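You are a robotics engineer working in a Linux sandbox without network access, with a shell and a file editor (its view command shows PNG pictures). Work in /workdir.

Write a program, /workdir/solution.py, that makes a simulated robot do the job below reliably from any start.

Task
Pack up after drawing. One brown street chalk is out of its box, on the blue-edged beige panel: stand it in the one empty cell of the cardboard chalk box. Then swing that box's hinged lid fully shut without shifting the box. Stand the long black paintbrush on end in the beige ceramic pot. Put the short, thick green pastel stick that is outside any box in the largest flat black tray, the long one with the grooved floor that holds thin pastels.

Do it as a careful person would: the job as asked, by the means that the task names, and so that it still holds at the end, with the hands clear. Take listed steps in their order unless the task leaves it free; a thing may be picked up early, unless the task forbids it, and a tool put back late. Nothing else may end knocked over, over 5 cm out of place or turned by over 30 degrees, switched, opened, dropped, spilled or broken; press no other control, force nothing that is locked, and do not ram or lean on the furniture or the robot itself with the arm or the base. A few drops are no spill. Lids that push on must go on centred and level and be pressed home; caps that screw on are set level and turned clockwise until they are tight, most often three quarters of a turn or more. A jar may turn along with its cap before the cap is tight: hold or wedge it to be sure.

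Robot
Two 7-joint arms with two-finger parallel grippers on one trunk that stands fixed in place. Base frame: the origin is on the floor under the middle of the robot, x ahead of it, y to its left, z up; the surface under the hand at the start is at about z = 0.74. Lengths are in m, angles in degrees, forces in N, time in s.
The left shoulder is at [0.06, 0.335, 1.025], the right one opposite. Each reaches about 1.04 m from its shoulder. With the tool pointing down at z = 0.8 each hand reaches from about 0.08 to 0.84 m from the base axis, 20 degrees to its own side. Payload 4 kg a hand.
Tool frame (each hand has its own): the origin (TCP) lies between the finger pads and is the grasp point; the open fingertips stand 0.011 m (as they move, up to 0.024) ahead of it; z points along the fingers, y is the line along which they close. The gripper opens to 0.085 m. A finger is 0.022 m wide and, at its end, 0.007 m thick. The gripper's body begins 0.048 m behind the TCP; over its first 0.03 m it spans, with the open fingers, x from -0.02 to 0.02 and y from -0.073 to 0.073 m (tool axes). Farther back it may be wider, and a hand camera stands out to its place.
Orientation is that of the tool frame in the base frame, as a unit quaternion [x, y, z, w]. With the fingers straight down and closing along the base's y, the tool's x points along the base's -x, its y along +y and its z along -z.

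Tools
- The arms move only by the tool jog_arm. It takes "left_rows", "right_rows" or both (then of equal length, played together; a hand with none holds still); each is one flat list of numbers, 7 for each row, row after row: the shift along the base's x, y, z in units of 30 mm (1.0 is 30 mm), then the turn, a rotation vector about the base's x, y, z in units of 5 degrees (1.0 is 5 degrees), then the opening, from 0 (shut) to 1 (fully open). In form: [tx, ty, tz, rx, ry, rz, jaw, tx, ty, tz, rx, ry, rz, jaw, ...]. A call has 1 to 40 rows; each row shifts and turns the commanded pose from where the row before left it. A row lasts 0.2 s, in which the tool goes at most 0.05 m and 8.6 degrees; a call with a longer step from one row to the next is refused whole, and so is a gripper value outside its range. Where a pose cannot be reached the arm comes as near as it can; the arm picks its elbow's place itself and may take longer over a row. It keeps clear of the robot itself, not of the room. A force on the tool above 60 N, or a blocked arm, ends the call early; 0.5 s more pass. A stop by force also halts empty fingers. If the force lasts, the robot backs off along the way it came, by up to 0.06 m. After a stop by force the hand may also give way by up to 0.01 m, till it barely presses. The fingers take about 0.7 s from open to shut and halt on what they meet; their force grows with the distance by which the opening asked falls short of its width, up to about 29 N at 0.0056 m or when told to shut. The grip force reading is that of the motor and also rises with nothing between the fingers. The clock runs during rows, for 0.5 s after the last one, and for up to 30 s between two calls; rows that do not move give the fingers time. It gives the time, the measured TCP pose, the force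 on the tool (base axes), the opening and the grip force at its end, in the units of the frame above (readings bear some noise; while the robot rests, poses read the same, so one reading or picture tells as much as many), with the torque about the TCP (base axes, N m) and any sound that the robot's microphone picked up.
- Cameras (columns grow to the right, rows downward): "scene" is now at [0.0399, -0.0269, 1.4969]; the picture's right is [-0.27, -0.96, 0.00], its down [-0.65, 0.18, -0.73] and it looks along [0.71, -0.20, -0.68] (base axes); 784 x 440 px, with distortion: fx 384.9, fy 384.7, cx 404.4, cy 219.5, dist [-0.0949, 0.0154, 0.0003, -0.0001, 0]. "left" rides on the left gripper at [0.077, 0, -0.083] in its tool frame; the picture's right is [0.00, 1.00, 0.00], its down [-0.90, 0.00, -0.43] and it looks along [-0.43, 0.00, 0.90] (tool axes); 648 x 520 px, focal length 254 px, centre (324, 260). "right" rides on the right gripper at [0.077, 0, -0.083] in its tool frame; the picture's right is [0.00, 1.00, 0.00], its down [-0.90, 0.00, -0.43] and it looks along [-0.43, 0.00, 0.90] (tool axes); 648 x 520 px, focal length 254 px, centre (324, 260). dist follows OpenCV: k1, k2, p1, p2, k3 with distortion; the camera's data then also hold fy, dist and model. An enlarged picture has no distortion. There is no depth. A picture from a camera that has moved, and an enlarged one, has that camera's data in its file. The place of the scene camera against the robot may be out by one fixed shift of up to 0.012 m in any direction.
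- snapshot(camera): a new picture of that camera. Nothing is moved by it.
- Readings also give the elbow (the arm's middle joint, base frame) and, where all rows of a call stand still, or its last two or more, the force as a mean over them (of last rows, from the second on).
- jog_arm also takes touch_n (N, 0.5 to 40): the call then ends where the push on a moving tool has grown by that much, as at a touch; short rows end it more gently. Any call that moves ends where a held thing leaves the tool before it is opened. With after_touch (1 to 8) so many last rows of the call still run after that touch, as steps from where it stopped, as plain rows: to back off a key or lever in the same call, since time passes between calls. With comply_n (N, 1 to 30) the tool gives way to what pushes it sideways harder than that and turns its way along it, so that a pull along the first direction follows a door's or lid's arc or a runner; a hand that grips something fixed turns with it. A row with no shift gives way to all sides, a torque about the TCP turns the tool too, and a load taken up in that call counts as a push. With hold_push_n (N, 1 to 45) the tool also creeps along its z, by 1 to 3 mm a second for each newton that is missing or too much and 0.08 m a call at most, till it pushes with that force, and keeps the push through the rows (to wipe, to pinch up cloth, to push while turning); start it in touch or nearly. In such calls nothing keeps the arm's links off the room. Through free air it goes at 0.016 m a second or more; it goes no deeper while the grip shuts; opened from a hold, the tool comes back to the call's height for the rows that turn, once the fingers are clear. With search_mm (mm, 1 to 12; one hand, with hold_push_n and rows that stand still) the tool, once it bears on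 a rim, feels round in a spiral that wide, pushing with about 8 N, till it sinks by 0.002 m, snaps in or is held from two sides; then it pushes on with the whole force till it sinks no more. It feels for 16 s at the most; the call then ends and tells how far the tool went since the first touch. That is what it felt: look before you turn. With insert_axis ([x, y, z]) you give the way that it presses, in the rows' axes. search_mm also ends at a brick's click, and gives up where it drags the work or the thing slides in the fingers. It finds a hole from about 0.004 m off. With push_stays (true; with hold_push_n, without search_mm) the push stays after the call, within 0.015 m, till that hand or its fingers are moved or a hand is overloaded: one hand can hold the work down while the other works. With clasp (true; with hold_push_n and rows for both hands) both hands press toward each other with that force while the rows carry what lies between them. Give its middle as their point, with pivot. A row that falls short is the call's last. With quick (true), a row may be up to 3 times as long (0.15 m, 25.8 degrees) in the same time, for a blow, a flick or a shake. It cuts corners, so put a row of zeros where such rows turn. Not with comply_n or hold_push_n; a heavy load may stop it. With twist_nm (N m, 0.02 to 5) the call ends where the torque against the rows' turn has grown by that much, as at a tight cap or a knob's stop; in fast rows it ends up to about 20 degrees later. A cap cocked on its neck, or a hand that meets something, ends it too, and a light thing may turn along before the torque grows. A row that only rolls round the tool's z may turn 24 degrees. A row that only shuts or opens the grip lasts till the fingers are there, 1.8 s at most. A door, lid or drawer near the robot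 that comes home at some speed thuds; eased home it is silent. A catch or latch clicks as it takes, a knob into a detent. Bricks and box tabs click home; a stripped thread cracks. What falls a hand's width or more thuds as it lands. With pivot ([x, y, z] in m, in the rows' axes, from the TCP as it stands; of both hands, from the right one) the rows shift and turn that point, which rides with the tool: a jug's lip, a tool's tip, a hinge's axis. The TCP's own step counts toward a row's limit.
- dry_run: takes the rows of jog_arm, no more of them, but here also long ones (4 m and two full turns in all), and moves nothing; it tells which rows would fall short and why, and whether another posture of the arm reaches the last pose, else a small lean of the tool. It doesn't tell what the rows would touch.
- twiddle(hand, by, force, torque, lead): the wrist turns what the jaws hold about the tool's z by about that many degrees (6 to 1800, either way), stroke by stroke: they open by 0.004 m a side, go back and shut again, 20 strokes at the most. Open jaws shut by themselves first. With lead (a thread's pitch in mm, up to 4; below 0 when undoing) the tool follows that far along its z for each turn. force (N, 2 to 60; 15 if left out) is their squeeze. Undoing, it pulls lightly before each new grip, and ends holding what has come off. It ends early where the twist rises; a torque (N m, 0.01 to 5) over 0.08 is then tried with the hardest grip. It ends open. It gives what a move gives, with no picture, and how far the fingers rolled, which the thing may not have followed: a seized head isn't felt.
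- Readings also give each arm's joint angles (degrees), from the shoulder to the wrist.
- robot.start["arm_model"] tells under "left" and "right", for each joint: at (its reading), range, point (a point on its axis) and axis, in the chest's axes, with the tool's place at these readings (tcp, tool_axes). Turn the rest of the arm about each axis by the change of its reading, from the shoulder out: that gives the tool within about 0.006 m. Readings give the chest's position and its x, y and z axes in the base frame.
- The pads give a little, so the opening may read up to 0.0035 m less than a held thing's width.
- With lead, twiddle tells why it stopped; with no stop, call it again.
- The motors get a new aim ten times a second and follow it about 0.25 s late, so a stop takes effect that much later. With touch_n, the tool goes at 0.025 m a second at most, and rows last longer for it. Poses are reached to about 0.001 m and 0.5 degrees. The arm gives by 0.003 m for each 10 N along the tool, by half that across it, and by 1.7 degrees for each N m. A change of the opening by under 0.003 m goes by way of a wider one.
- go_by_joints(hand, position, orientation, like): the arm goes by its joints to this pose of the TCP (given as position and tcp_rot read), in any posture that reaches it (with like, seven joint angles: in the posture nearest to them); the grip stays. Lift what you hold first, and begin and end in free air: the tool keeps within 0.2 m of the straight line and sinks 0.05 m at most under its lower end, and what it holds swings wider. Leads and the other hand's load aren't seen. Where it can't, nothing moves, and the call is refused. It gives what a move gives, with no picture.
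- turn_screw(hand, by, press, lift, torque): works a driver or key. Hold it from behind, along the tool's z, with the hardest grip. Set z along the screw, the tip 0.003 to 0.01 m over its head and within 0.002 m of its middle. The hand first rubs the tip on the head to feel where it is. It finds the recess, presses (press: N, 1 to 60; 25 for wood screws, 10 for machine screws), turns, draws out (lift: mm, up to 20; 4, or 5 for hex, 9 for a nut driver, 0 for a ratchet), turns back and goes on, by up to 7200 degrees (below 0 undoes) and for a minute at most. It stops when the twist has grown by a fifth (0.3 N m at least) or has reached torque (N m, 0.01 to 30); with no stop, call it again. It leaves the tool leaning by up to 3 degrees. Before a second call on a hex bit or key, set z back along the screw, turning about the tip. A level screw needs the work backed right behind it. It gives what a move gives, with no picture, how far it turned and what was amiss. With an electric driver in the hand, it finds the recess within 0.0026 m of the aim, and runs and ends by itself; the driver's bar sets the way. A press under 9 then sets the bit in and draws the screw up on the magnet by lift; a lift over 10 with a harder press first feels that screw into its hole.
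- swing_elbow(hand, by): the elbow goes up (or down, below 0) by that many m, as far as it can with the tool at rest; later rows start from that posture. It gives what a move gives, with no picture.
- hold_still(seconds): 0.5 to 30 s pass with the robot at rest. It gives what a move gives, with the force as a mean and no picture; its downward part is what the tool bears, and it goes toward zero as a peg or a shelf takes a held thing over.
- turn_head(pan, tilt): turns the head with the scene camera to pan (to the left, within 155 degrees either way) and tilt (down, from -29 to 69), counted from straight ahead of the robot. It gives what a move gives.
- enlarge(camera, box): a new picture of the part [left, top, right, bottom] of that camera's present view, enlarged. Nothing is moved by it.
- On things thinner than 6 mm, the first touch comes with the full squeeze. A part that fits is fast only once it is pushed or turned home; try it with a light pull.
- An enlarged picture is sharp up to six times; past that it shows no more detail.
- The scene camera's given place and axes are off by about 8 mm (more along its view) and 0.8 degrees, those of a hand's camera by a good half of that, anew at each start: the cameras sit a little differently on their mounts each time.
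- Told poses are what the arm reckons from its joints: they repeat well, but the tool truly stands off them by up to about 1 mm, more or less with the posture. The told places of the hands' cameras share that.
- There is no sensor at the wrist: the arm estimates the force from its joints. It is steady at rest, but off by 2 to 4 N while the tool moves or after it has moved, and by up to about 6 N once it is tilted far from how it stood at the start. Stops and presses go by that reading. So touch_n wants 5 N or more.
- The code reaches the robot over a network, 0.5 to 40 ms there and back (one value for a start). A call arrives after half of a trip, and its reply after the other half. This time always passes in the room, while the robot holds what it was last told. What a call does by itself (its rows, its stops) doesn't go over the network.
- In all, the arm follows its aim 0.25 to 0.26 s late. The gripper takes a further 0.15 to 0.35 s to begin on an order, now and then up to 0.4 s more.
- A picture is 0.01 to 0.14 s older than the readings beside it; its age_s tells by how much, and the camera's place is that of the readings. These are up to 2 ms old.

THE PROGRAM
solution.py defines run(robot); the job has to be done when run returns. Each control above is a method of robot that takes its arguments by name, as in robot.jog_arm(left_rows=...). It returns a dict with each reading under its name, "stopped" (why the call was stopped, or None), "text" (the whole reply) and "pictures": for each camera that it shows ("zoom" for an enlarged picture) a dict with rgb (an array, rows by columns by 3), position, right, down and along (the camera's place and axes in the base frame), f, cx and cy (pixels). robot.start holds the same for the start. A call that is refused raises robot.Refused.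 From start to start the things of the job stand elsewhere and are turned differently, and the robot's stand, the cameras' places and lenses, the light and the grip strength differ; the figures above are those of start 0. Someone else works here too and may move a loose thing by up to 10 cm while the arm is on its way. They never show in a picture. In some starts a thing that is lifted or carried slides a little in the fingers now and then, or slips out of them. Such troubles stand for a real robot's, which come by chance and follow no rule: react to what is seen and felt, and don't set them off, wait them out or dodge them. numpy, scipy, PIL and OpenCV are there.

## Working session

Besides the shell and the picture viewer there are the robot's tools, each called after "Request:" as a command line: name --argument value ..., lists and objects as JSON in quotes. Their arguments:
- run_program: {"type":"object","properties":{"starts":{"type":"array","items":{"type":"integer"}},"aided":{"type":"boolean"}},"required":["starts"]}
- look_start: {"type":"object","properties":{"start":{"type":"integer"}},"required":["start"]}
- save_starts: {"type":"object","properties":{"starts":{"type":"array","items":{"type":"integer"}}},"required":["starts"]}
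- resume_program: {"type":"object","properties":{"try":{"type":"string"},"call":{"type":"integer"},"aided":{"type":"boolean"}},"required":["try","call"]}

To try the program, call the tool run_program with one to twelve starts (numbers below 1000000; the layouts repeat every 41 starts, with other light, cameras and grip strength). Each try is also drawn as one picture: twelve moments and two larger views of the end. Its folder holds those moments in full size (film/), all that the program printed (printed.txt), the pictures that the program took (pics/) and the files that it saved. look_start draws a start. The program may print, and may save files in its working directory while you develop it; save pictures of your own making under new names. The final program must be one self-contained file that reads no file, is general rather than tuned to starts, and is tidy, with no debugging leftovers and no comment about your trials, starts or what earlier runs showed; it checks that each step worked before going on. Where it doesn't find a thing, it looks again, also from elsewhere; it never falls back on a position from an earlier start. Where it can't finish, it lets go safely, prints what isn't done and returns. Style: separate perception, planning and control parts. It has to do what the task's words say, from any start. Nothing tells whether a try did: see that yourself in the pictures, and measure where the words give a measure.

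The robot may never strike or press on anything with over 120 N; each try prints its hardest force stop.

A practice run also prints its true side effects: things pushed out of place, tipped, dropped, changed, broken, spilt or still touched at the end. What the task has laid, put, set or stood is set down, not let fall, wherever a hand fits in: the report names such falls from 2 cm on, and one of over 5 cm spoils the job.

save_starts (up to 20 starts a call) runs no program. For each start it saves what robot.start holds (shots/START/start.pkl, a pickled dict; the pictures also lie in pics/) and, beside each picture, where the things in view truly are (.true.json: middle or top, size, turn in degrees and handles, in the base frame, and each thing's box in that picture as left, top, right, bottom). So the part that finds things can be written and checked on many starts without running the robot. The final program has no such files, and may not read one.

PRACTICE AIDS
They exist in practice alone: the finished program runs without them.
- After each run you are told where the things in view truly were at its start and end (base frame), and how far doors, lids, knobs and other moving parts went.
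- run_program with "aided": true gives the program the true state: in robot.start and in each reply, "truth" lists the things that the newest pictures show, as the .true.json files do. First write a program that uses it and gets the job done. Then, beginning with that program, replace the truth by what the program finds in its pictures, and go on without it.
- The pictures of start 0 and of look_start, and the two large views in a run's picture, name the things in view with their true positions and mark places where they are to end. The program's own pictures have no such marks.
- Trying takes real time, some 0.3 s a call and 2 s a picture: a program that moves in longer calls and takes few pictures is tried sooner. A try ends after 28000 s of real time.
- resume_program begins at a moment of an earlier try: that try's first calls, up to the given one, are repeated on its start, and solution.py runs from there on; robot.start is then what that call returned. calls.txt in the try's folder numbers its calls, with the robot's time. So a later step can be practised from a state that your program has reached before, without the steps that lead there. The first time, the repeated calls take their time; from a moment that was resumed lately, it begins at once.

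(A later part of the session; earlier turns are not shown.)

```bash
cd /workdir/dev; cat src/50_*.py
```

```text
# ======================================================================================
# The task
# ======================================================================================

ATTEMPTS = 5
UNREADABLE = (ValueError, IndexError, cv2.error)    # what a picture that shows nothing of use may raise


class Job:
    def __init__(self, robot):
        self.rig, self.scene = Rig(robot), Scene()
        self.eyes, self.mover = Eyes(self.rig, self.scene), Mover(self.rig, self.scene)

    def nearest_arm(self, point):
        return min(self.rig.arms, key=lambda arm: np.linalg.norm(point - arm.chain.shoulder))

    # Finding and taking things

    def look_round(self):
        self.mover.park(self.rig.arms)
        if self.eyes.head.desk is None:
            self.eyes.face_desk()
        self.eyes.survey()

    def ready_camera(self, arm):
        """Calibrates a hand's camera before its first use."""
        if self.eyes.hands[arm].desk is not None:
            return
        for spot in backdrops(self.scene, arm.chain):
            self.mover.come_down(arm, facing(arm.chain, spot, 0.0, 0.12, (65, 80)), FULL_OPENING)
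            if self.eyes.calibrate(arm):
                return
        raise Failed(f"the {arm.side} hand's camera doesn't show the fingertips clearly")

    def search(self, name, seek):
        """Seeks a thing with the head's camera, then with the hands' from several places."""
        found = seek(self.eyes.head)
        for arm in self.rig.arms:
            for point in lookouts(arm.chain):
                if found is None:
                    self.ready_camera(arm)
                    self.mover.come_down(arm, facing(arm.chain, point, 0.0, 0.0, (65, 80)), FULL_OPENING)
                    found = seek(self.eyes.hands[arm])
        if found is None:
            raise Failed(f"the {name} isn't found")
        return found

    def find_rod(self, kind):
        return self.search(kind.name, lambda camera: seek_rod(camera, kind, self.scene.box))

    def fetch(self, arm, kind, rod, grasps, goals, plunge=0.0):
        """Takes a lying rod in a way that leads to one of the goals, and gives that goal.

        A rod that can't be taken so where it lies is first laid on the bare desk, or else raked clear.
        """
        for _ in range(ATTEMPTS + 2):
            carrier, plan = arm, plan_transfer(self.mover.router(arm), self.scene, rod, grasps, goals, plunge)
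            direct = plan is not None
            if not direct:
                carrier, plan = self.plan_detour(arm, kind, rod, min(grasps, key=lambda grasp: grasp.cost))
            if isinstance(plan, Rake):
                self.mover.rake(carrier, plan)
                self.look_round()
                rod = self.find_rod(kind)
                continue
            rod, arrived = self.home_in(carrier, kind, rod, plan)
            if arrived:
                self.mover.pick_up(carrier, rod, plan.grasp)
                if direct:
                    return plan.goal
                rod = self.mover.set_down(plan.goal)
                rod = self.look_at_rod(carrier, kind, kind.lying(rod.centre, heading_of(rod.axis), DESK_Z))
        raise Failed(f"the {kind.name} doesn't stay where it can be taken")

    def plan_detour(self, arm, kind, rod, last_grasp):
        """Gives a hand and its plan to bring the rod to a place where it is easier to take.

        Carrying it there is preferred to raking it, unless the fingers have found their way down blocked.
        """
        relay = partial(plan_relay, rests=desk_rests(self.scene, self.mover.router(arm), rod, last_grasp))
        planners = (plan_rake, relay) if len(self.scene.snags) > 1 else (relay, plan_rake)
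        carriers = sorted(self.rig.arms, key=lambda other: other is not arm)
        for slack, planner, carrier in itertools.product((False, True), planners, carriers):
            plan = planner(self.mover.router(carrier, slack), self.scene, rod)
            if plan:
                return carrier, plan
        raise Failed(f"neither hand can take the {kind.name} where it lies")

    def look_at_rod(self, arm, kind, guess):
        rod = rod_near(self.eyes.hands[arm].whole(), kind, guess, self.scene.box)
        if rod is None:
            raise Failed(f"the {kind.name} is no longer where it was seen")
        return rod

    def home_in(self, arm, kind, rod, transfer):
        """Brings the open fingers round a rod, looking on the way.

        Gives the rod as last seen and whether the fingers are round it; they aren't if it lies too far from the plan.
        """
        grasp, planned = transfer.grasp, transfer.grasp.pose(rod)
        router = self.mover.router(arm, slack=True)
        self.ready_camera(arm)
        self.mover.enter(arm, transfer.entry, transfer.entry_joints, grasp.opening(rod))
        for height in (0.12, 0.035, 0.035, 0.035):
            aimed = grasp.pose(rod)
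            self.mover.travel(arm, router.above(aimed, height))
            rod = self.look_at_rod(arm, kind, rod)
            pose = grasp.pose(rod)
            if not (pose.is_near(planned, 0.02, 15) and with_room(router, self.scene, rod, [grasp])):
                break
            if height < 0.1 and pose.is_near(aimed, 0.005, 5):
                if self.straddle(arm, kind, rod, pose):
                    return rod, True
                arm.line(router.above(pose, height), 0.012)
        return rod, False

    def straddle(self, arm, kind, rod, pose):
        """Lowers the open fingers round a rod; tells whether they got down and it is still there."""
        if not self.mover.reach_down(arm, pose, 0.004):
            return False
        seen = measure_lying(self.eyes.hands[arm].whole(), kind, rod)
        return seen is None or np.linalg.norm(seen.centre - rod.centre) < 0.01

    # The chalk

    def stand_chalk(self):
        scene = self.scene
        scene.box = self.search("open chalk box", seek_box)
        arm = self.nearest_arm(scene.box.middle)
        chalk = self.find_rod(CHALK)
        self.ready_camera(arm)
        self.mover.come_down(arm, box_viewing_poses(scene.box), FULL_OPENING)
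        self.eyes.inspect_box(arm)
        self.fetch(arm, CHALK, chalk, standing_grasps(),
                   lambda grasp, rod: [(chalk_over_cell(scene.box, grasp.held(rod), 0.04), 0.0)], plunge=0.09)
        load = self.mover.load
        self.mover.carry(chalk_over_cell(scene.box, load.held, 0.04))
        for _ in range(ATTEMPTS):
            self.hover_over_cell(load)
            if self.insert_chalk(arm, scene.box, load.held.towards(UP)):
                self.mover.release()
                arm.line(arm.pose.raised(0.09), 0.012)
                return
            arm.line(arm.pose.raised(0.04), 0.012)
        raise Failed("the chalk doesn't go into its cell")

    def hover_over_cell(self, load):
        """Brings the chalk's foot just over the empty cell, measuring until the aim holds."""
        arm = load.arm
        for _ in range(ATTEMPTS):
            load.held = self.eyes.chalk_at_box(arm, load.held)
            hover = chalk_over_cell(self.scene.box, load.held, 0.01)
            if arm.pose.is_near(hover, 0.004, 2):
                return
            arm.line(hover, 0.012, GUARD_FORCE)
        raise Failed("the chalk doesn't keep still over its cell")

    def insert_chalk(self, arm, box, held):
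        """Lowers the chalk into the cell until the fingers meet its neighbours; tells whether it went in."""
        def foot():
            return (box.pose.inverse() @ arm.pose).apply(held.at(held.length / 2)) - [*box.cell_xy(*box.empty_cell), 0]

        def shift_to(x, y):
            arm.settle(arm.pose.moved(box.pose.R @ ([x, y, 0] - foot() * [1, 1, 0])))

        def sinks_to(z, step):
            return not arm.line(arm.pose.raised(z - foot()[2]), step, TOUCH_FORCE)

        inward = -np.sign(box.cell_xy(*box.empty_cell)[1])
        arm.line(chalk_over_cell(box, held, 0.004), 0.004)
        shift_to(0, 0.0008 * inward)
        if not sinks_to(DIVIDER_Z + 0.004, 0.0012):
            return False
        for x, y in ((0, -0.0003), (0, -0.0013), (0.0012, -0.0003), (-0.0012, -0.0003), (0, 0.0008)):
            shift_to(x, y * inward)
            if sinks_to(DIVIDER_Z - 0.009, 0.0008):
                sinks_to(BOX_FLOOR_Z + 0.01, 0.002)
                return True
            arm.line(arm.pose.raised(0.005), 0.002)
        return False

    # The lid

    def shut_lid(self):
        """Hooks the shut fingers behind the lid, follows its arc and eases it home."""
        box = self.scene.box
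        arm = self.nearest_arm(box.middle)
        self.mover.come_down(arm, lid_poses(box, [box.lid_angle], 0.04, 0.17), 0.0)
        if arm.line(lid_poses(box, [box.lid_angle], 0.04)[0], 0.012, GUARD_FORCE):
            raise Failed("the hand met something behind the lid")
        if arm.follow(lid_poses(box, np.arange(box.lid_angle, 6, -3.0)), GUARD_FORCE):
            raise Failed("the lid is held up on its way")
        arm.line(lid_poses(box, [0], -0.002)[0], 0.0008, TOUCH_FORCE)

    # The brush

    def stand_brush(self):
        scene = self.scene
        scene.brush_top, scene.pot = None, self.search("pot", seek_pot)
        arm = self.nearest_arm(scene.pot)
        brush = self.find_rod(BRUSH)
        self.ready_camera(arm)
        self.mover.come_down(arm, facing(arm.chain, scene.pot, 0.1, 0.125, (50, 40)), FULL_OPENING)
        self.eyes.measure_pot(arm)
        ahead = heading_of(scene.pot - arm.chain.shoulder)
        hover = self.fetch(arm, BRUSH, brush, brush_grasps(),
                           lambda grasp, rod: brush_over_pot(scene.pot, grasp.held(rod), ahead), BRUSH_DROP)
        load = self.mover.load
        goal = brush_in_pot(self.hover_over_pot(load, hover), load.held)
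        self.mover.lower(goal, 0.02)
        self.mover.release()
        scene.brush_top = load.held.carried(goal).at(0.05)
        arm.line(arm.pose.moved(-0.08 * arm.pose.R[:, 2]), 0.015)

    def look_at_pot(self, load):
        """Measures the pot and the held brush; if need be with the elbow out of the way, then from farther back."""
        arm = load.arm
        back = arm.pose.moved(0.11 * unit((arm.chain.shoulder - arm.pose.p) * [1, 1, 0]))
        for make_way in (lambda: None, arm.lift_elbow, lambda: arm.line(back, 0.015)):
            make_way()
            if self.eyes.brush_at_pot(load):
                return
        raise Failed("the pot and the brush's foot aren't both seen")

    def hover_over_pot(self, load, hover):
        """Brings the brush's foot over the pot, measuring both until the aim holds. Gives that aim."""
        arm, scene = load.arm, self.scene
        self.mover.carry(hover)
        for _ in range(ATTEMPTS):
            self.look_at_pot(load)
            last, router = hover, self.mover.router(arm)
            aims = [(pose, cost) for pose, cost in brush_over_pot(scene.pot, load.held, heading_of(hover.R[:, 2]))
                    if router.fits(pose, self.mover.body(arm))]
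            if not aims:
                raise Failed("the pot is out of reach as the brush is held")
            hover = min(aims, key=lambda item: item[1])[0]
            arm.line(hover, 0.015)
            if hover.is_near(last, 0.006, 3):
                return hover
        raise Failed("the brush doesn't keep still over the pot")

    # The pastel stick

    def put_stick(self):
        scene = self.scene
        shoulders = [arm.chain.shoulder for arm in self.rig.arms]
        stick = self.find_rod(STICK)
        scene.tray_spot = self.search("tray's empty part", lambda camera: seek_tray_spot(camera, shoulders))
        arm, rests = self.nearest_arm(scene.tray_spot.middle), tray_rests(scene.tray_spot)
        self.mover.set_down(self.fetch(arm, STICK, stick, fetching_grasps(stick),
                                       lambda grasp, rod: lay_down_poses(grasp, rod, rests)))

    # Running the steps

    def attempt(self, name, action):
        """Runs an action and gives its result; if it fails, tells why and gives None."""
        try:
            return action()
        except (Failed, *UNREADABLE) as trouble:
            print(f"{name}: {trouble}")
            return None

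    def achieve(self, name, step, check):
        """Tries a step until the cameras show it done; tells whether they did."""
        for _ in range(ATTEMPTS):
            for action in (step, self.mover.free_hands, self.look_round):
                self.attempt(name, action)
            if self.attempt(name, check):
                return True
        print(f"Not done: {name}")
        return False

    def run(self):
        self.attempt("look round", self.look_round)
        if self.achieve("stand the chalk in its box", self.stand_chalk, self.eyes.box_is_full):
            self.achieve("shut the lid", self.shut_lid, self.eyes.lid_is_shut)
        else:
            print("Not done: shut the lid")
        self.achieve("stand the brush in the pot", self.stand_brush, self.eyes.brush_is_in_pot)
        self.achieve("put the green stick in the tray", self.put_stick, self.eyes.stick_is_in_tray)


def run(robot):
    Job(robot).run()
```

```bash
cd /workdir/dev; cat src/40_*.py
```

```text
# ======================================================================================
# Control
# ======================================================================================

ROW_SHIFT, ROW_TURN, ROWS_PER_CALL = 0.03, 5.0, 40
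GUARD_FORCE, TOUCH_FORCE = 8.0, 5.0


class Failed(Exception):
    """A step did not work; the message tells what was seen or felt."""


class Rig:
    """The link to the robot, with its newest readings."""

    def __init__(self, robot):
        self.robot, self.readings = robot, robot.start
        chest = Pose.of(robot.start["chest position"], robot.start["chest axes"])
        self.arms = [Arm(self, side, Chain(robot.start["arm_model"][side], chest)) for side in ("left", "right")]

    def command(self, name, **arguments):
        """Runs one control and tells why it stopped early, if it did."""
        try:
            self.readings = getattr(self.robot, name)(**arguments)
        except self.robot.Refused as refusal:
            raise Failed(f"{name} was refused: {refusal}") from refusal
        return self.readings["stopped"]

    def wait(self, seconds):
        self.command("hold_still", seconds=seconds)


class Camera:
    """One of the robot's cameras, with what has been learnt of its errors and its colours."""

    def __init__(self, rig, name, arm=None):
        self.rig, self.name, self.arm = rig, name, arm
        self.told = View.of(rig.robot.start["pictures"][name])
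        self.mount = arm.pose.inverse() @ self.told.camera if arm else None
        self.fix, self.desk = Pose(np.zeros(3), np.eye(3)), None

    def corrected(self, view):
        return replace(view, camera=view.camera @ self.fix, desk=self.desk)

    def steady(self):
        """Lets a hand come to rest, so that its readings tell where its camera is."""
        if self.arm:
            self.rig.wait(0.5)
            self.told = replace(self.told, camera=self.arm.pose @ self.mount)

    def whole(self):
        self.steady()
        view = View.of(self.rig.robot.snapshot(camera=self.name)["pictures"][self.name])
        self.told = replace(view, camera=self.told.camera) if self.arm else view
        return self.corrected(self.told)

    def close_up(self, points):
        """An enlarged picture of the part of the view that holds the points."""
        self.steady()
        size = np.array(self.told.rgb.shape[1::-1], float)
        pixels = np.clip(self.corrected(self.told).project(points), 0, size)
        low, high = pixels.min(0), pixels.max(0)
        half = size / 2 * np.clip(((high - low) / size).max(), 1 / 6, 1)
        middle = np.clip((low + high) / 2, half, size - half)
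        box = [int(round(edge)) for edge in (*(middle - half), *(middle + half))]
        view = View.of(self.rig.robot.enlarge(camera=self.name, box=box)["pictures"]["zoom"])
        return self.corrected(replace(view, camera=self.told.camera) if self.arm else view)

    def close_up_around(self, point, reach):
        return self.close_up(point + reach * np.array([level(heading) for heading in range(0, 360, 45)]))

    def adopt(self, true_pose):
        """Learns the camera's error from its true pose at the newest picture."""
        self.fix = self.told.camera.inverse() @ true_pose


class Arm:
    def __init__(self, rig, side, chain):
        self.rig, self.side, self.chain = rig, side, chain
        self.jaw = min(self.width / FULL_OPENING, 1.0)

    def reading(self, name):
        return np.array(self.rig.readings[f"{self.side}_{name}"], float)

    @property
    def pose(self):
        return Pose(self.reading("position"), Rotation.from_quat(self.reading("tcp_rot")).as_matrix())

    @property
    def joints(self):
        return self.reading("joint angles")

    @property
    def width(self):
        return float(self.reading("width"))

    def jog(self, rows, **options):
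        numbers = [float(number) for row in rows for number in (*row, self.jaw)]
        return self.rig.command("jog_arm", **{f"{self.side}_rows": numbers}, **options)

    def follow(self, poses, touch=None):
        """Goes through poses, one a row. With `touch` (N), tells whether a touch ended the move or held it back."""
        options = {"touch_n": touch} if touch else {}
        poses = list(poses)
        while poses:
            rows, last = [], self.pose
            while poses and len(rows) < ROWS_PER_CALL:
                step = between(last, poses[0], 0.045, 8.0)
                rows.append([*(step[0].p - last.p) / ROW_SHIFT, *turn_vector(step[0].R @ last.R.T) / ROW_TURN])
                last = step[0] if len(step) > 1 else poses.pop(0)
            stopped = self.jog(rows, **options)
            distance, angle = self.pose.gap_to(last)
            if touch and ("as much as was asked" in stopped if stopped else distance > 0.006):
                return True
            if stopped or distance > 0.012 or angle > 4:
                raise Failed(stopped or f"the {self.side} hand fell short by {distance:.3f} m and {angle:.0f} degrees")
        return False

    def line(self, pose, step=0.03, touch=None):
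        return self.follow(between(self.pose, pose, step), touch)

    def settle(self, pose, slack=0.0004, tries=4):
        """Edges the tool sideways until it stands within `slack` of the pose, as seen from above."""
        for _ in range(tries):
            miss = (pose.p - self.pose.p) * [1, 1, 0]
            if np.linalg.norm(miss) <= slack:
                break
            self.jog([[*0.7 * miss / ROW_SHIFT, 0, 0, 0]])

    def set_opening(self, opening):
        self.jaw = float(np.clip(opening / FULL_OPENING, 0, 1))
        self.jog([[0] * 6] * 4)

    def lift_elbow(self):
        """Swings the elbow as high as it goes while the tool keeps still."""
        self.rig.command("swing_elbow", hand=self.side, by=0.2)

    def take_posture(self, pose, joints):
        """Goes to a pose by the joints; if the arm finds no way into this posture, into the nearest easy one."""
        go = partial(self.rig.command, "go_by_joints", hand=self.side, position=pose.p.tolist(),
                     orientation=Rotation.from_matrix(pose.R).as_quat().tolist())
        try:
            stopped = go(like=joints.tolist())
        except Failed:
            nearest = min(self.chain.postures(pose), key=lambda other: np.linalg.norm(other - self.joints))
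            stopped = go(like=nearest.tolist())
        if stopped or self.pose.gap_to(pose)[0] > 0.01:
            raise Failed(stopped or f"the {self.side} hand did not arrive")


@dataclass
class Load:
    """A rod in a hand."""
    arm: Arm
    held: Rod       # in the tool's frame
    home: Pose      # where the tool was when it took the rod


class Mover:
    """Moves one arm at a time clear of the scene, and keeps track of what it holds."""

    def __init__(self, rig, scene):
        self.rig, self.scene = rig, scene
        self.load = None

    def router(self, arm, slack=False):
        return Router(arm.chain, Relief(self.scene.box, self.scene.columns()), slack)

    def body(self, arm):
        points = hand_points(arm.width)
        return np.vstack([points, load_points(self.load.held)]) if self.load else points

    def rise(self, arm):
        start = arm.pose
        if start.p[2] < ENTRY_Z - 0.01:
            arm.follow([arm.chain.drawn_in(pose, max(EASY_REACH, arm.chain.reach(start) - (pose.p[2] - start.p[2]) / 5))
                        for pose in between(start, start.raised(ENTRY_Z - start.p[2]))])

    def park(self, arms):
        for arm in arms:
            pose = parking_pose(arm.chain)
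            if arm.pose.gap_to(pose)[0] > 0.02:
                self.rise(arm)
                arm.take_posture(pose, arm.chain.postures(pose)[0])

    def enter(self, arm, entry, joints, opening=None):
        """Brings the arm into a posture high above the desk, with the other arm out of the way."""
        self.park(other for other in self.rig.arms if other is not arm)
        self.rise(arm)
        if opening is not None and abs(arm.width - opening) > 0.003:
            arm.set_opening(opening)
        arm.take_posture(entry, joints)

    def travel(self, arm, pose):
        found = self.router(arm, slack=True).route(arm.joints, arm.pose, [pose], self.body(arm))
        if found is None:
            raise Failed(f"there is no clear way for the {arm.side} hand")
        arm.follow(found[0])

    def come_down(self, arm, poses, opening=None):
        """Comes from above to one of the poses; an early one is taken unless it strains the arm."""
        router, body = self.router(arm), self.body(arm) if opening is None else hand_points(opening)
        ways = [(strain + 0.1 * rank, pose, joints)
                for rank, pose in enumerate(poses) for _, joints, strain in router.ways_in(pose, body)]
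        if not ways:
            raise Failed(f"the {arm.side} hand can't get where it is needed")
        _, pose, joints = min(ways, key=lambda way: way[0])
        self.enter(arm, router.entry(pose), joints, opening)
        self.travel(arm, pose)

    def carry(self, goal):
        arm, held, shun = self.load.arm, self.load.held, self.scene.spots_to_shun()
        for slack in (False, True):
            found = self.router(arm, slack).carry(arm.joints, arm.pose, goal, hand_points(arm.width), held, shun)
            if found:
                arm.follow(found[0])
                return
        self.come_down(arm, [goal])

    def reach_down(self, arm, pose, leeway):
        """Lowers empty fingers to a pose; tells whether they came within `leeway` of it, and notes the place if not."""
        if arm.line(pose, 0.005, GUARD_FORCE):
            if arm.pose.p[2] > pose.p[2] + leeway:
                self.scene.snags += (fingertips(pose, arm.width),)
                return False
            arm.line(arm.pose.raised(0.0012))
        return True

    def pick_up(self, arm, rod, grasp):
        arm.set_opening(0)
        if not -0.009 < arm.width - grasp.width(rod) < 0.006:
            raise Failed(f"the fingers shut to {arm.width:.4f} m, not to {grasp.width(rod):.4f} m")
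        self.load, self.scene.snags = Load(arm, grasp.held(rod, arm.pose), arm.pose), ()
        lifts = (self.router(arm, slack).lifted(arm.pose, self.body(arm)) for slack in (False, True))
        arm.line(next(filter(None, lifts), arm.pose.raised(0.035)), 0.012)

    def rake(self, arm, rake):
        """Draws a rod over the desk with the fingertips, no farther than it goes lightly."""
        self.enter(arm, rake.entry, rake.entry_joints, 0.0)
        self.travel(arm, backed_off(rake.low))
        if self.reach_down(arm, rake.low, 0.007):
            arm.line(arm.pose.moved(rake.stroke), 0.004, GUARD_FORCE)
            arm.line(arm.pose.moved(-0.003 * unit(rake.stroke)))
            self.scene.snags = ()
        arm.line(backed_off(arm.pose), 0.012)

    def release(self):
        arm, self.load = self.load.arm, None
        arm.set_opening(arm.width + 0.012)

    def lower(self, goal, leeway):
        """Lowers the load from just above a goal until it rests; a touch more than `leeway` above the goal fails."""
        arm = self.load.arm
        for _ in range(3):
            if not arm.line(goal.raised(0.008), 0.005, GUARD_FORCE):
                arm.line(goal.raised(-0.008), 0.0015, TOUCH_FORCE)
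            if arm.pose.p[2] < goal.p[2] + leeway:
                return
            arm.line(arm.pose.raised(0.01), 0.005)
        raise Failed("the load met something on its way down")

    def set_down(self, goal):
        """Lays the load down and lifts the hand off it. Gives the rod as it should lie now."""
        arm = self.load.arm
        self.carry(self.router(arm).above(goal, 0.03))
        self.lower(goal, 0.015)
        rod = self.load.held.carried(goal)
        self.release()
        arm.line(self.router(arm).above(arm.pose, 0.04), 0.012)
        return rod

    def free_hands(self):
        """Lays a load back where it was taken, or else on what is under it, and opens empty fingers."""
        if self.load and self.load.arm.width > 0.003:
            arm = self.load.arm
            try:
                arm.line(self.router(arm).above(arm.pose, 0.06), 0.012)
                self.set_down(self.load.home)
            except Failed:
                if self.load:
                    arm.line(arm.pose.raised(DESK_Z - arm.pose.p[2]), 0.005, TOUCH_FORCE)
                    self.release()
        self.load = None
        for arm in self.rig.arms:
            if arm.jaw == 0:
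                arm.set_opening(arm.width + 0.012)
```

```bash
cd /workdir/dev; nproc; export OMP_NUM_THREADS=1 OPENBLAS_NUM_THREADS=1; N=$(nproc); time (seq 0 40 | xargs -P $N -n 3 python3 plantest.py 0 cbs > /tmp/pt0.txt 2>&1); sort -n /tmp/pt0.txt | cut -c1-330
```

```text
2
0 chalk[0.97 0.21] relay(90,28,1,0.000,0.026) h-45 d28 r0.638  [0.85 0.33] then (180,35.0,1,0.027,0.026) h-45 d55 r0.474  3s | brush relay(0,80,0,0.060,0.026) h170 d80 r0.526  [ 0.55 -0.15] then (180,70,0,0.025,0.026) h8 d25 r0.618  3s | stick (180,70,1,0.000,0.026) h-0 d70 r0.664  9s
1 chalk[0.97 0.21] relay(90,28,1,0.000,0.026) h-45 d28 r0.638  [0.85 0.33] then (180,35.0,1,0.027,0.026) h-45 d55 r0.474  8s | brush (180,76,0,0.017,0.026) h13 d19 r0.651  1s | stick (266,60,1,0.000,0.026) h-15 d60 r0.611  1s
2 chalk[0.97 0.21] relay(90,28,1,0.000,0.026) h-45 d28 r0.638  [0.85 0.33] then (180,35.0,1,0.027,0.026) h-45 d55 r0.474  8s | brush relay(180,70,1,0.060,0.026) h-9 d70 r0.385  [ 0.55 -0.15] then (180,70,0,0.025,0.026) h8 d25 r0.632  4s | stick (0,70,1,0.000,0.026) h-15 d70 r0.658  2s
3 chalk[1.   0.18] relay(102,28,1,0.000,0.026) h-47 d28 r0.668  [0.88 0.3 ] then (180,35.0,1,0.027,0.026) h-45 d55 r0.512  5s | brush (180,76,0,0.017,0.026) h13 d19 r0.636  1s | stick (0,70,1,0.000,0.026) h0 d70 r0.698  2s
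4 chalk[0.97 0.21] relay(90,28,1,0.000,0.026) h-45 d28 r0.638  [0.85 0.33] then (180,35.0,1,0.027,0.026) h-45 d55 r0.474  8s | brush (180,76,0,0.025,0.026) h7 d19 r0.568  1s | stick (180,70,1,0.000,0.026) h15 d70 r0.670  3s
5 chalk[0.97 0.21] relay(90,28,1,0.000,0.026) h-45 d28 r0.638  [0.85 0.33] then (180,35.0,1,0.027,0.026) h-45 d55 r0.474  7s | brush (180,76,0,0.017,0.026) h5 d19 r0.659  1s | stick (180,70,1,0.000,0.026) h30 d70 r0.686  2s
6 chalk[0.97 0.21] relay(90,28,1,0.000,0.026) h-45 d28 r0.640  [0.85 0.33] then (180,35.0,1,0.027,0.026) h-45 d55 r0.476  7s | brush (180,76,0,0.017,0.026) h6 d19 r0.656  1s | stick (90,70,1,0.000,0.026) h-45 d70 r0.687  7s
7 chalk[0.97 0.21] relay(90,28,1,0.000,0.026) h-45 d28 r0.639  [0.85 0.33] then (180,35.0,1,0.027,0.026) h-45 d55 r0.475  3s | brush (180,76,0,0.017,0.026) h6 d19 r0.632  1s | stick (0,70,0,0.000,0.026) h-15 d70 r0.661  2s
8 chalk[0.97 0.21] relay(90,28,1,0.000,0.026) h-45 d28 r0.639  [0.85 0.33] then (180,35.0,1,0.027,0.026) h-45 d55 r0.475  7s | brush (180,76,0,0.017,0.026) h7 d19 r0.612  1s | stick (180,70,1,0.000,0.026) h30 d70 r0.687  3s
9 chalk[0.97 0.21] relay(90,28,1,0.000,0.026) h-45 d28 r0.639  [0.85 0.33] then (180,35.0,1,0.027,0.026) h-45 d55 r0.475  7s | brush (180,76,0,0.017,0.026) h3 d19 r0.600  1s | stick (270,70,1,0.000,0.026) h15 d70 r0.670  2s
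10 chalk[0.97 0.21] relay(90,28,1,0.000,0.026) h-45 d28 r0.638  [0.85 0.33] then (180,35.0,1,0.027,0.026) h-45 d55 r0.474  3s | brush (180,76,0,0.017,0.026) h12 d19 r0.645  1s | stick (180,70,1,0.000,0.026) h30 d70 r0.688  2s
11 chalk[0.97 0.21] relay(90,28,1,0.000,0.026) h-45 d28 r0.640  [0.85 0.33] then (180,35.0,1,0.027,0.026) h-45 d55 r0.476  8s | brush (180,70,0,0.025,0.026) h3 d25 r0.620  4s | stick (270,70,1,0.000,0.026) h15 d70 r0.670  2s
12 chalk[0.97 0.21] relay(90,28,1,0.000,0.026) h-45 d28 r0.637  [0.85 0.33] then (180,35.0,1,0.027,0.026) h-45 d55 r0.474  8s | brush relay(0,70,1,-0.045,0.026) h150 d70 r0.590  [ 0.49 -0.09] then (180,70,0,0.025,0.026) h5 d25 r0.628  6s | stick (0,70,1,0.000,0.026) h30 d70 r0.685  2s
13 chalk[0.97 0.14] relay(90,28,1,0.000,0.026) h-52 d28 r0.671  [0.88 0.24] then (180,35.0,1,0.027,0.026) h-45 d55 r0.483  4s | brush (180,76,0,0.017,0.026) h2 d19 r0.581  1s | stick (0,70,1,0.000,0.026) h-15 d70 r0.675  9s
14 chalk[0.97 0.14] relay(90,28,1,0.000,0.026) h-52 d28 r0.668  [0.88 0.24] then (180,35.0,1,0.027,0.026) h-45 d55 r0.479  3s | brush (180,76,0,0.017,0.026) h2 d19 r0.641  0s | stick (0,70,1,0.000,0.026) h-15 d70 r0.672  2s
15 chalk[0.97 0.21] relay(90,28,1,0.000,0.026) h-45 d28 r0.638  [0.85 0.33] then (180,35.0,1,0.027,0.026) h-45 d55 r0.474  3s | brush relay(0,80,1,-0.030,0.026) h144 d80 r0.586  [ 0.55 -0.12] then (180,70,0,0.025,0.026) h6 d25 r0.618  5s | stick (270,70,1,0.000,0.026) h15 d70 r0.669  2s
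16 chalk[0.97 0.21] relay(90,28,1,0.000,0.026) h-45 d28 r0.638  [0.85 0.33] then (180,35.0,1,0.027,0.026) h-45 d55 r0.474  8s | brush (180,76,0,0.017,0.026) h8 d19 r0.623  1s | stick (90,70,1,0.000,0.026) h15 d70 r0.665  3s
17 chalk[0.97 0.21] relay(94,28,1,0.000,0.026) h-45 d28 r0.640  [0.85 0.33] then (180,35.0,1,0.027,0.026) h-45 d55 r0.477  8s | brush (180,76,0,0.017,0.026) h9 d19 r0.607  1s | stick (0,70,1,0.000,0.026) h30 d70 r0.687  2s
18 chalk[0.97 0.21] relay(90,28,1,0.000,0.026) h-45 d28 r0.640  [0.85 0.33] then (180,35.0,1,0.027,0.026) h-45 d55 r0.476  7s | brush (180,70,0,0.025,0.026) h10 d25 r0.650  3s | stick (0,70,1,0.000,0.026) h-15 d70 r0.662  1s
19 chalk[0.97 0.21] relay(90,28,1,0.000,0.026) h-45 d28 r0.638  [0.85 0.33] then (180,35.0,1,0.027,0.026) h-45 d55 r0.474  3s | brush (180,76,0,0.025,0.026) h9 d19 r0.628  2s | stick (270,70,1,0.000,0.026) h15 d70 r0.668  5s
20 chalk[1.   0.25] relay(102,28,1,0.000,0.026) h-41 d28 r0.672  [0.88 0.39] then (180,35.0,1,0.027,0.026) h-45 d55 r0.512  5s | brush (180,76,0,0.025,0.026) h8 d19 r0.601  1s | stick (0,70,1,0.000,0.026) h15 d70 r0.699  3s
21 chalk[0.97 0.21] relay(90,28,1,0.000,0.026) h-45 d28 r0.638  [0.85 0.33] then (180,35.0,1,0.027,0.026) h-45 d55 r0.474  5s | brush (180,70,0,0.025,0.026) h8 d25 r0.641  4s | stick (0,70,1,0.000,0.026) h-15 d70 r0.661  2s
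22 chalk[0.97 0.21] relay(90,28,1,0.000,0.026) h-45 d28 r0.638  [0.85 0.33] then (180,35.0,1,0.027,0.026) h-45 d55 r0.474  4s | brush (180,76,0,0.017,0.026) h5 d19 r0.622  1s | stick (180,70,1,0.000,0.026) h-0 d70 r0.662  2s
23 chalk[0.97 0.14] relay(90,28,1,0.000,0.026) h-52 d28 r0.672  [0.88 0.24] then (180,35.0,1,0.027,0.026) h-45 d55 r0.483  4s | brush (180,76,0,0.017,0.026) h0 d19 r0.615  1s | stick (0,70,1,0.000,0.026) h15 d70 r0.685  2s
24 chalk[0.97 0.21] relay(94,28,1,0.000,0.026) h-45 d28 r0.641  [0.85 0.33] then (180,35.0,1,0.027,0.026) h-45 d55 r0.477  3s | brush (180,70,0,0.025,0.026) h13 d25 r0.648  3s | stick (0,70,1,0.000,0.026) h30 d70 r0.686  3s
25 chalk[0.97 0.21] relay(90,28,1,0.000,0.026) h-45 d28 r0.640  [0.85 0.33] then (180,35.0,1,0.027,0.026) h-45 d55 r0.476  9s | brush (180,76,0,0.017,0.026) h10 d19 r0.604  1s | stick (180,70,1,0.000,0.026) h30 d70 r0.684  2s
26 chalk[0.97 0.14] relay(90,28,1,0.000,0.026) h-52 d28 r0.671  [0.88 0.24] then (180,35.0,1,0.027,0.026) h-45 d55 r0.483  4s | brush (180,76,0,0.017,0.026) h-2 d19 r0.618  1s | stick (0,70,1,0.000,0.026) h15 d70 r0.687  2s
27 chalk[0.97 0.21] relay(94,28,1,0.000,0.026) h-45 d28 r0.641  [0.85 0.33] then (180,35.0,1,0.027,0.026) h-45 d55 r0.477  7s | brush (180,76,0,0.017,0.026) h10 d19 r0.630  1s | stick (0,60,1,0.000,0.026) h0 d60 r0.611  2s
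28 chalk[1.   0.18] relay(102,28,1,0.000,0.026) h-47 d28 r0.667  [0.88 0.3 ] then (180,35.0,1,0.027,0.026) h-45 d55 r0.511  5s | brush (180,76,0,0.025,0.026) h4 d19 r0.601  1s | stick (180,60,1,0.000,0.026) h-15 d60 r0.653  2s
29 chalk[0.97 0.21] relay(90,28,1,0.000,0.026) h-45 d28 r0.639  [0.85 0.33] then (180,35.0,1,0.027,0.026) h-45 d55 r0.475  3s | brush (180,76,0,0.017,0.026) h6 d19 r0.612  1s | stick (274,70,1,0.000,0.026) h15 d70 r0.670  3s
30 chalk[0.97 0.21] relay(90,28,1,0.000,0.026) h-45 d28 r0.639  [0.85 0.33] then (180,35.0,1,0.027,0.026) h-45 d55 r0.475  3s | brush (180,76,0,0.025,0.026) h5 d19 r0.583  1s | stick (0,70,1,0.000,0.026) h15 d70 r0.667  4s
31 chalk[0.97 0.21] relay(90,28,1,0.000,0.026) h-45 d28 r0.640  [0.85 0.33] then (180,35.0,1,0.027,0.026) h-45 d55 r0.476  3s | brush (180,76,0,0.017,0.026) h6 d19 r0.609  0s | stick (90,70,1,0.000,0.026) h-0 d70 r0.661  2s
32 chalk[0.97 0.21] relay(90,28,1,0.000,0.026) h-45 d28 r0.639  [0.85 0.33] then (180,35.0,1,0.027,0.026) h-45 d55 r0.475  8s | brush (180,76,0,0.017,0.026) h9 d19 r0.633  1s | stick (0,70,1,0.000,0.026) h-15 d70 r0.661  2s
33 chalk[0.97 0.21] relay(90,28,1,0.000,0.026) h-45 d28 r0.638  [0.85 0.33] then (180,35.0,1,0.027,0.026) h-45 d55 r0.474  5s | brush (180,76,0,0.025,0.026) h-12 d19 r0.649  2s | stick (0,70,1,0.000,0.026) h-15 d70 r0.661  2s
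34 chalk[0.97 0.21] relay(94,28,1,0.000,0.026) h-45 d28 r0.641  [0.85 0.33] then (180,35.0,1,0.027,0.026) h-45 d55 r0.477  4s | brush (180,76,0,0.025,0.026) h30 d19 r0.629  1s | stick (180,70,1,0.000,0.026) h15 d70 r0.668  6s
35 chalk[0.97 0.21] relay(90,28,1,0.000,0.026) h-45 d28 r0.638  [0.85 0.33] then (180,35.0,1,0.027,0.026) h-45 d55 r0.474  6s | brush (180,76,0,0.025,0.026) h10 d19 r0.634  2s | stick (90,80,1,0.000,0.013) h-0 d80 r0.714  7s
36 chalk[0.97 0.21] relay(90,28,1,0.000,0.026) h-45 d28 r0.638  [0.85 0.33] then (180,35.0,1,0.027,0.026) h-45 d55 r0.475  3s | brush (180,76,0,0.017,0.026) h14 d19 r0.635  1s | stick (0,50,1,0.000,0.013) h0 d50 r0.566  1s
37 chalk[0.97 0.21] relay(90,28,1,0.000,0.026) h-45 d28 r0.637  [0.85 0.33] then (180,35.0,1,0.027,0.026) h-45 d55 r0.473  7s | brush (180,76,0,0.017,0.026) h12 d19 r0.664  1s | stick (0,70,1,0.000,0.026) h-15 d70 r0.662  2s
38 chalk[0.97 0.21] relay(90,28,1,0.000,0.026) h-45 d28 r0.638  [0.85 0.33] then (180,35.0,1,0.027,0.026) h-45 d55 r0.474  8s | brush (180,76,0,0.017,0.026) h13 d19 r0.657  0s | stick (0,70,1,0.000,0.026) h30 d70 r0.687  6s
39 chalk[0.97 0.21] relay(94,28,1,0.000,0.026) h-45 d28 r0.641  [0.85 0.33] then (180,35.0,1,0.027,0.026) h-45 d55 r0.477  7s | brush (180,70,0,0.025,0.026) h5 d25 r0.653  1s | stick (270,70,1,0.000,0.026) h15 d70 r0.669  2s
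40 chalk[0.97 0.21] relay(90,28,1,0.000,0.026) h-45 d28 r0.637  [0.85 0.33] then (180,35.0,1,0.027,0.026) h-45 d55 r0.473  4s | brush (180,76,0,0.017,0.026) h13 d19 r0.640  1s | stick (0,70,1,0.000,0.026) h30 d70 r0.685  2s
real	7m14.386s
user	7m10.335s
sys	0m2.534s
```

```bash
cd /workdir/dev; export OMP_NUM_THREADS=1 OPENBLAS_NUM_THREADS=1; time (seq 0 40 | xargs -P 2 -n 3 python3 plantest.py 0.1 bs > /tmp/pt1.txt 2>&1); sort -n /tmp/pt1.txt | cut -c1-260 | grep -E "NONE|SLACK|OTHER|relay|SWING|[0-9][0-9]s"
```

```text
0 brush relay(0,80,0,0.090,0.026) h170 d80 r0.501  [ 0.55 -0.15] then (180,70,0,0.025,0.026) h8 d25 r0.618  3s | stick (180,70,1,0.000,0.026) h15 d70 r0.672  4s
1 brush relay(0,80,0,0.090,0.026) h171 d80 r0.498  [ 0.55 -0.15] then (180,70,0,0.025,0.026) h13 d25 r0.668  3s | stick (270,70,1,0.000,0.013) h-15 d70 r0.661  2s
2 brush relay(180,60,1,-0.060,0.013) h94 d60 r0.507  [ 0.52 -0.03] then (180,70,0,0.025,0.026) h8 d25 r0.632  6s | stick (0,70,1,0.000,0.026) h-15 d70 r0.658  2s
3 brush relay(0,80,1,0.000,0.026) h167 d80 r0.592  [ 0.58 -0.18] then (180,70,0,0.025,0.026) h13 d25 r0.653  5s | stick (0,70,1,0.000,0.026) h0 d70 r0.698  2s
7 brush (180,70,0,0.025,0.013) h6 d25 r0.649  4s | stick RELAY-OTHERSLACKNONE 5s
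8 brush relay(0,90,0,0.030,0.026) h171 d90 r0.503  [ 0.55 -0.15] then (180,70,0,0.025,0.026) h7 d25 r0.630  4s | stick (180,70,1,0.000,0.026) h30 d70 r0.687  6s
9 brush relaySLACK(0,90,0,0.015,0.026) h171 d90 r0.515  [ 0.55 -0.15] then (180,70,0,0.025,0.026) h3 d25 r0.618  13s | stick (270,60,1,0.000,0.013) h15 d60 r0.625  2s
12 brush relay(0,50,1,-0.045,0.013) h150 d50 r0.659  [ 0.49 -0.09] then (180,70,0,0.025,0.026) h5 d25 r0.628  17s | stick (270,70,1,0.000,0.026) h15 d70 r0.669  3s
13 brush (180,70,0,0.025,0.013) h2 d25 r0.599  3s | stick (0,70,1,0.000,0.026) h-15 d70 r0.675  13s
14 brush relaySLACK(0,80,0,0.060,0.013) h164 d80 r0.507  [ 0.55 -0.21] then (180,70,0,0.025,0.026) h2 d25 r0.659  8s | stick (0,70,1,0.000,0.026) h-15 d70 r0.672  2s
15 brush relay(0,90,1,-0.090,0.026) h150 d90 r0.548  [ 0.49 -0.09] then (180,70,0,0.025,0.026) h6 d25 r0.618  10s | stick (90,60,1,0.000,0.013) h-15 d60 r0.612  2s
16 brush (180,70,0,0.025,0.013) h8 d25 r0.640  1s | stick relaySLACK(98,70,1,0.000,0.026) h69 d70 r0.492  [0.52 0.03] then (0,70,1,0.000,0.026) h-15 d70 r0.657  7s
21 brush (180,70,0,0.025,0.026) h8 d25 r0.641  3s | stick relaySLACK(64,70,1,0.000,0.026) h68 d70 r0.496  [0.52 0.03] then (0,70,1,0.000,0.026) h-15 d70 r0.661  8s
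22 brush relay(180,80,1,0.000,0.026) h-9 d80 r0.479  [ 0.55 -0.15] then (180,70,0,0.025,0.026) h5 d25 r0.640  3s | stick (180,70,1,0.000,0.026) h-0 d70 r0.662  2s
26 brush relay(0,80,0,0.030,0.013) h164 d80 r0.534  [ 0.55 -0.21] then (180,70,0,0.025,0.026) h-2 d25 r0.635  3s | stick (0,70,1,0.000,0.026) h15 d70 r0.687  7s
28 brush relay(0,90,0,0.100,0.026) h166 d90 r0.464  [ 0.58 -0.18] then (180,70,0,0.025,0.026) h4 d25 r0.617  3s | stick (0,70,1,0.000,0.026) h0 d70 r0.704  2s
29 brush (180,70,0,0.025,0.026) h6 d25 r0.629  2s | stick RELAY-OTHERSLACKNONE 5s
30 brush relay(0,80,1,0.015,0.026) h-117 d80 r0.548  [ 0.49 -0.06] then (180,70,0,0.025,0.026) h5 d25 r0.599  4s | stick (0,70,1,0.000,0.026) h15 d70 r0.667  4s
31 brush (180,70,0,0.035,0.026) h6 d25 r0.629  2s | stick RELAY-OTHERSLACKNONE 5s
35 brush relaySLACK(0,90,0,0.100,0.026) h171 d90 r0.442  [ 0.55 -0.15] then (180,76,0,0.025,0.026) h10 d19 r0.634  9s | stick (0,40,0,0.000,0.026) h15 d40 r0.549  8s
37 brush relay(0,80,0,0.030,0.013) h171 d80 r0.551  [ 0.55 -0.15] then (180,70,0,0.025,0.026) h12 d25 r0.681  3s | stick (90,70,1,0.000,0.013) h15 d70 r0.670  5s
38 brush relay(0,80,0,0.000,0.026) h-118 d80 r0.565  [ 0.49 -0.06] then (180,70,0,0.025,0.026) h13 d25 r0.674  4s | stick (0,80,1,0.000,0.026) h-0 d80 r0.717  2s
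40 brush relay(180,60,1,-0.100,0.026) h63 d60 r0.460  [ 0.49 -0.06] then (180,70,0,0.025,0.026) h13 d25 r0.657  3s | stick (180,70,1,0.000,0.026) h-15 d70 r0.661  2s
real	2m44.084s
user	5m20.184s
sys	0m2.247s
```

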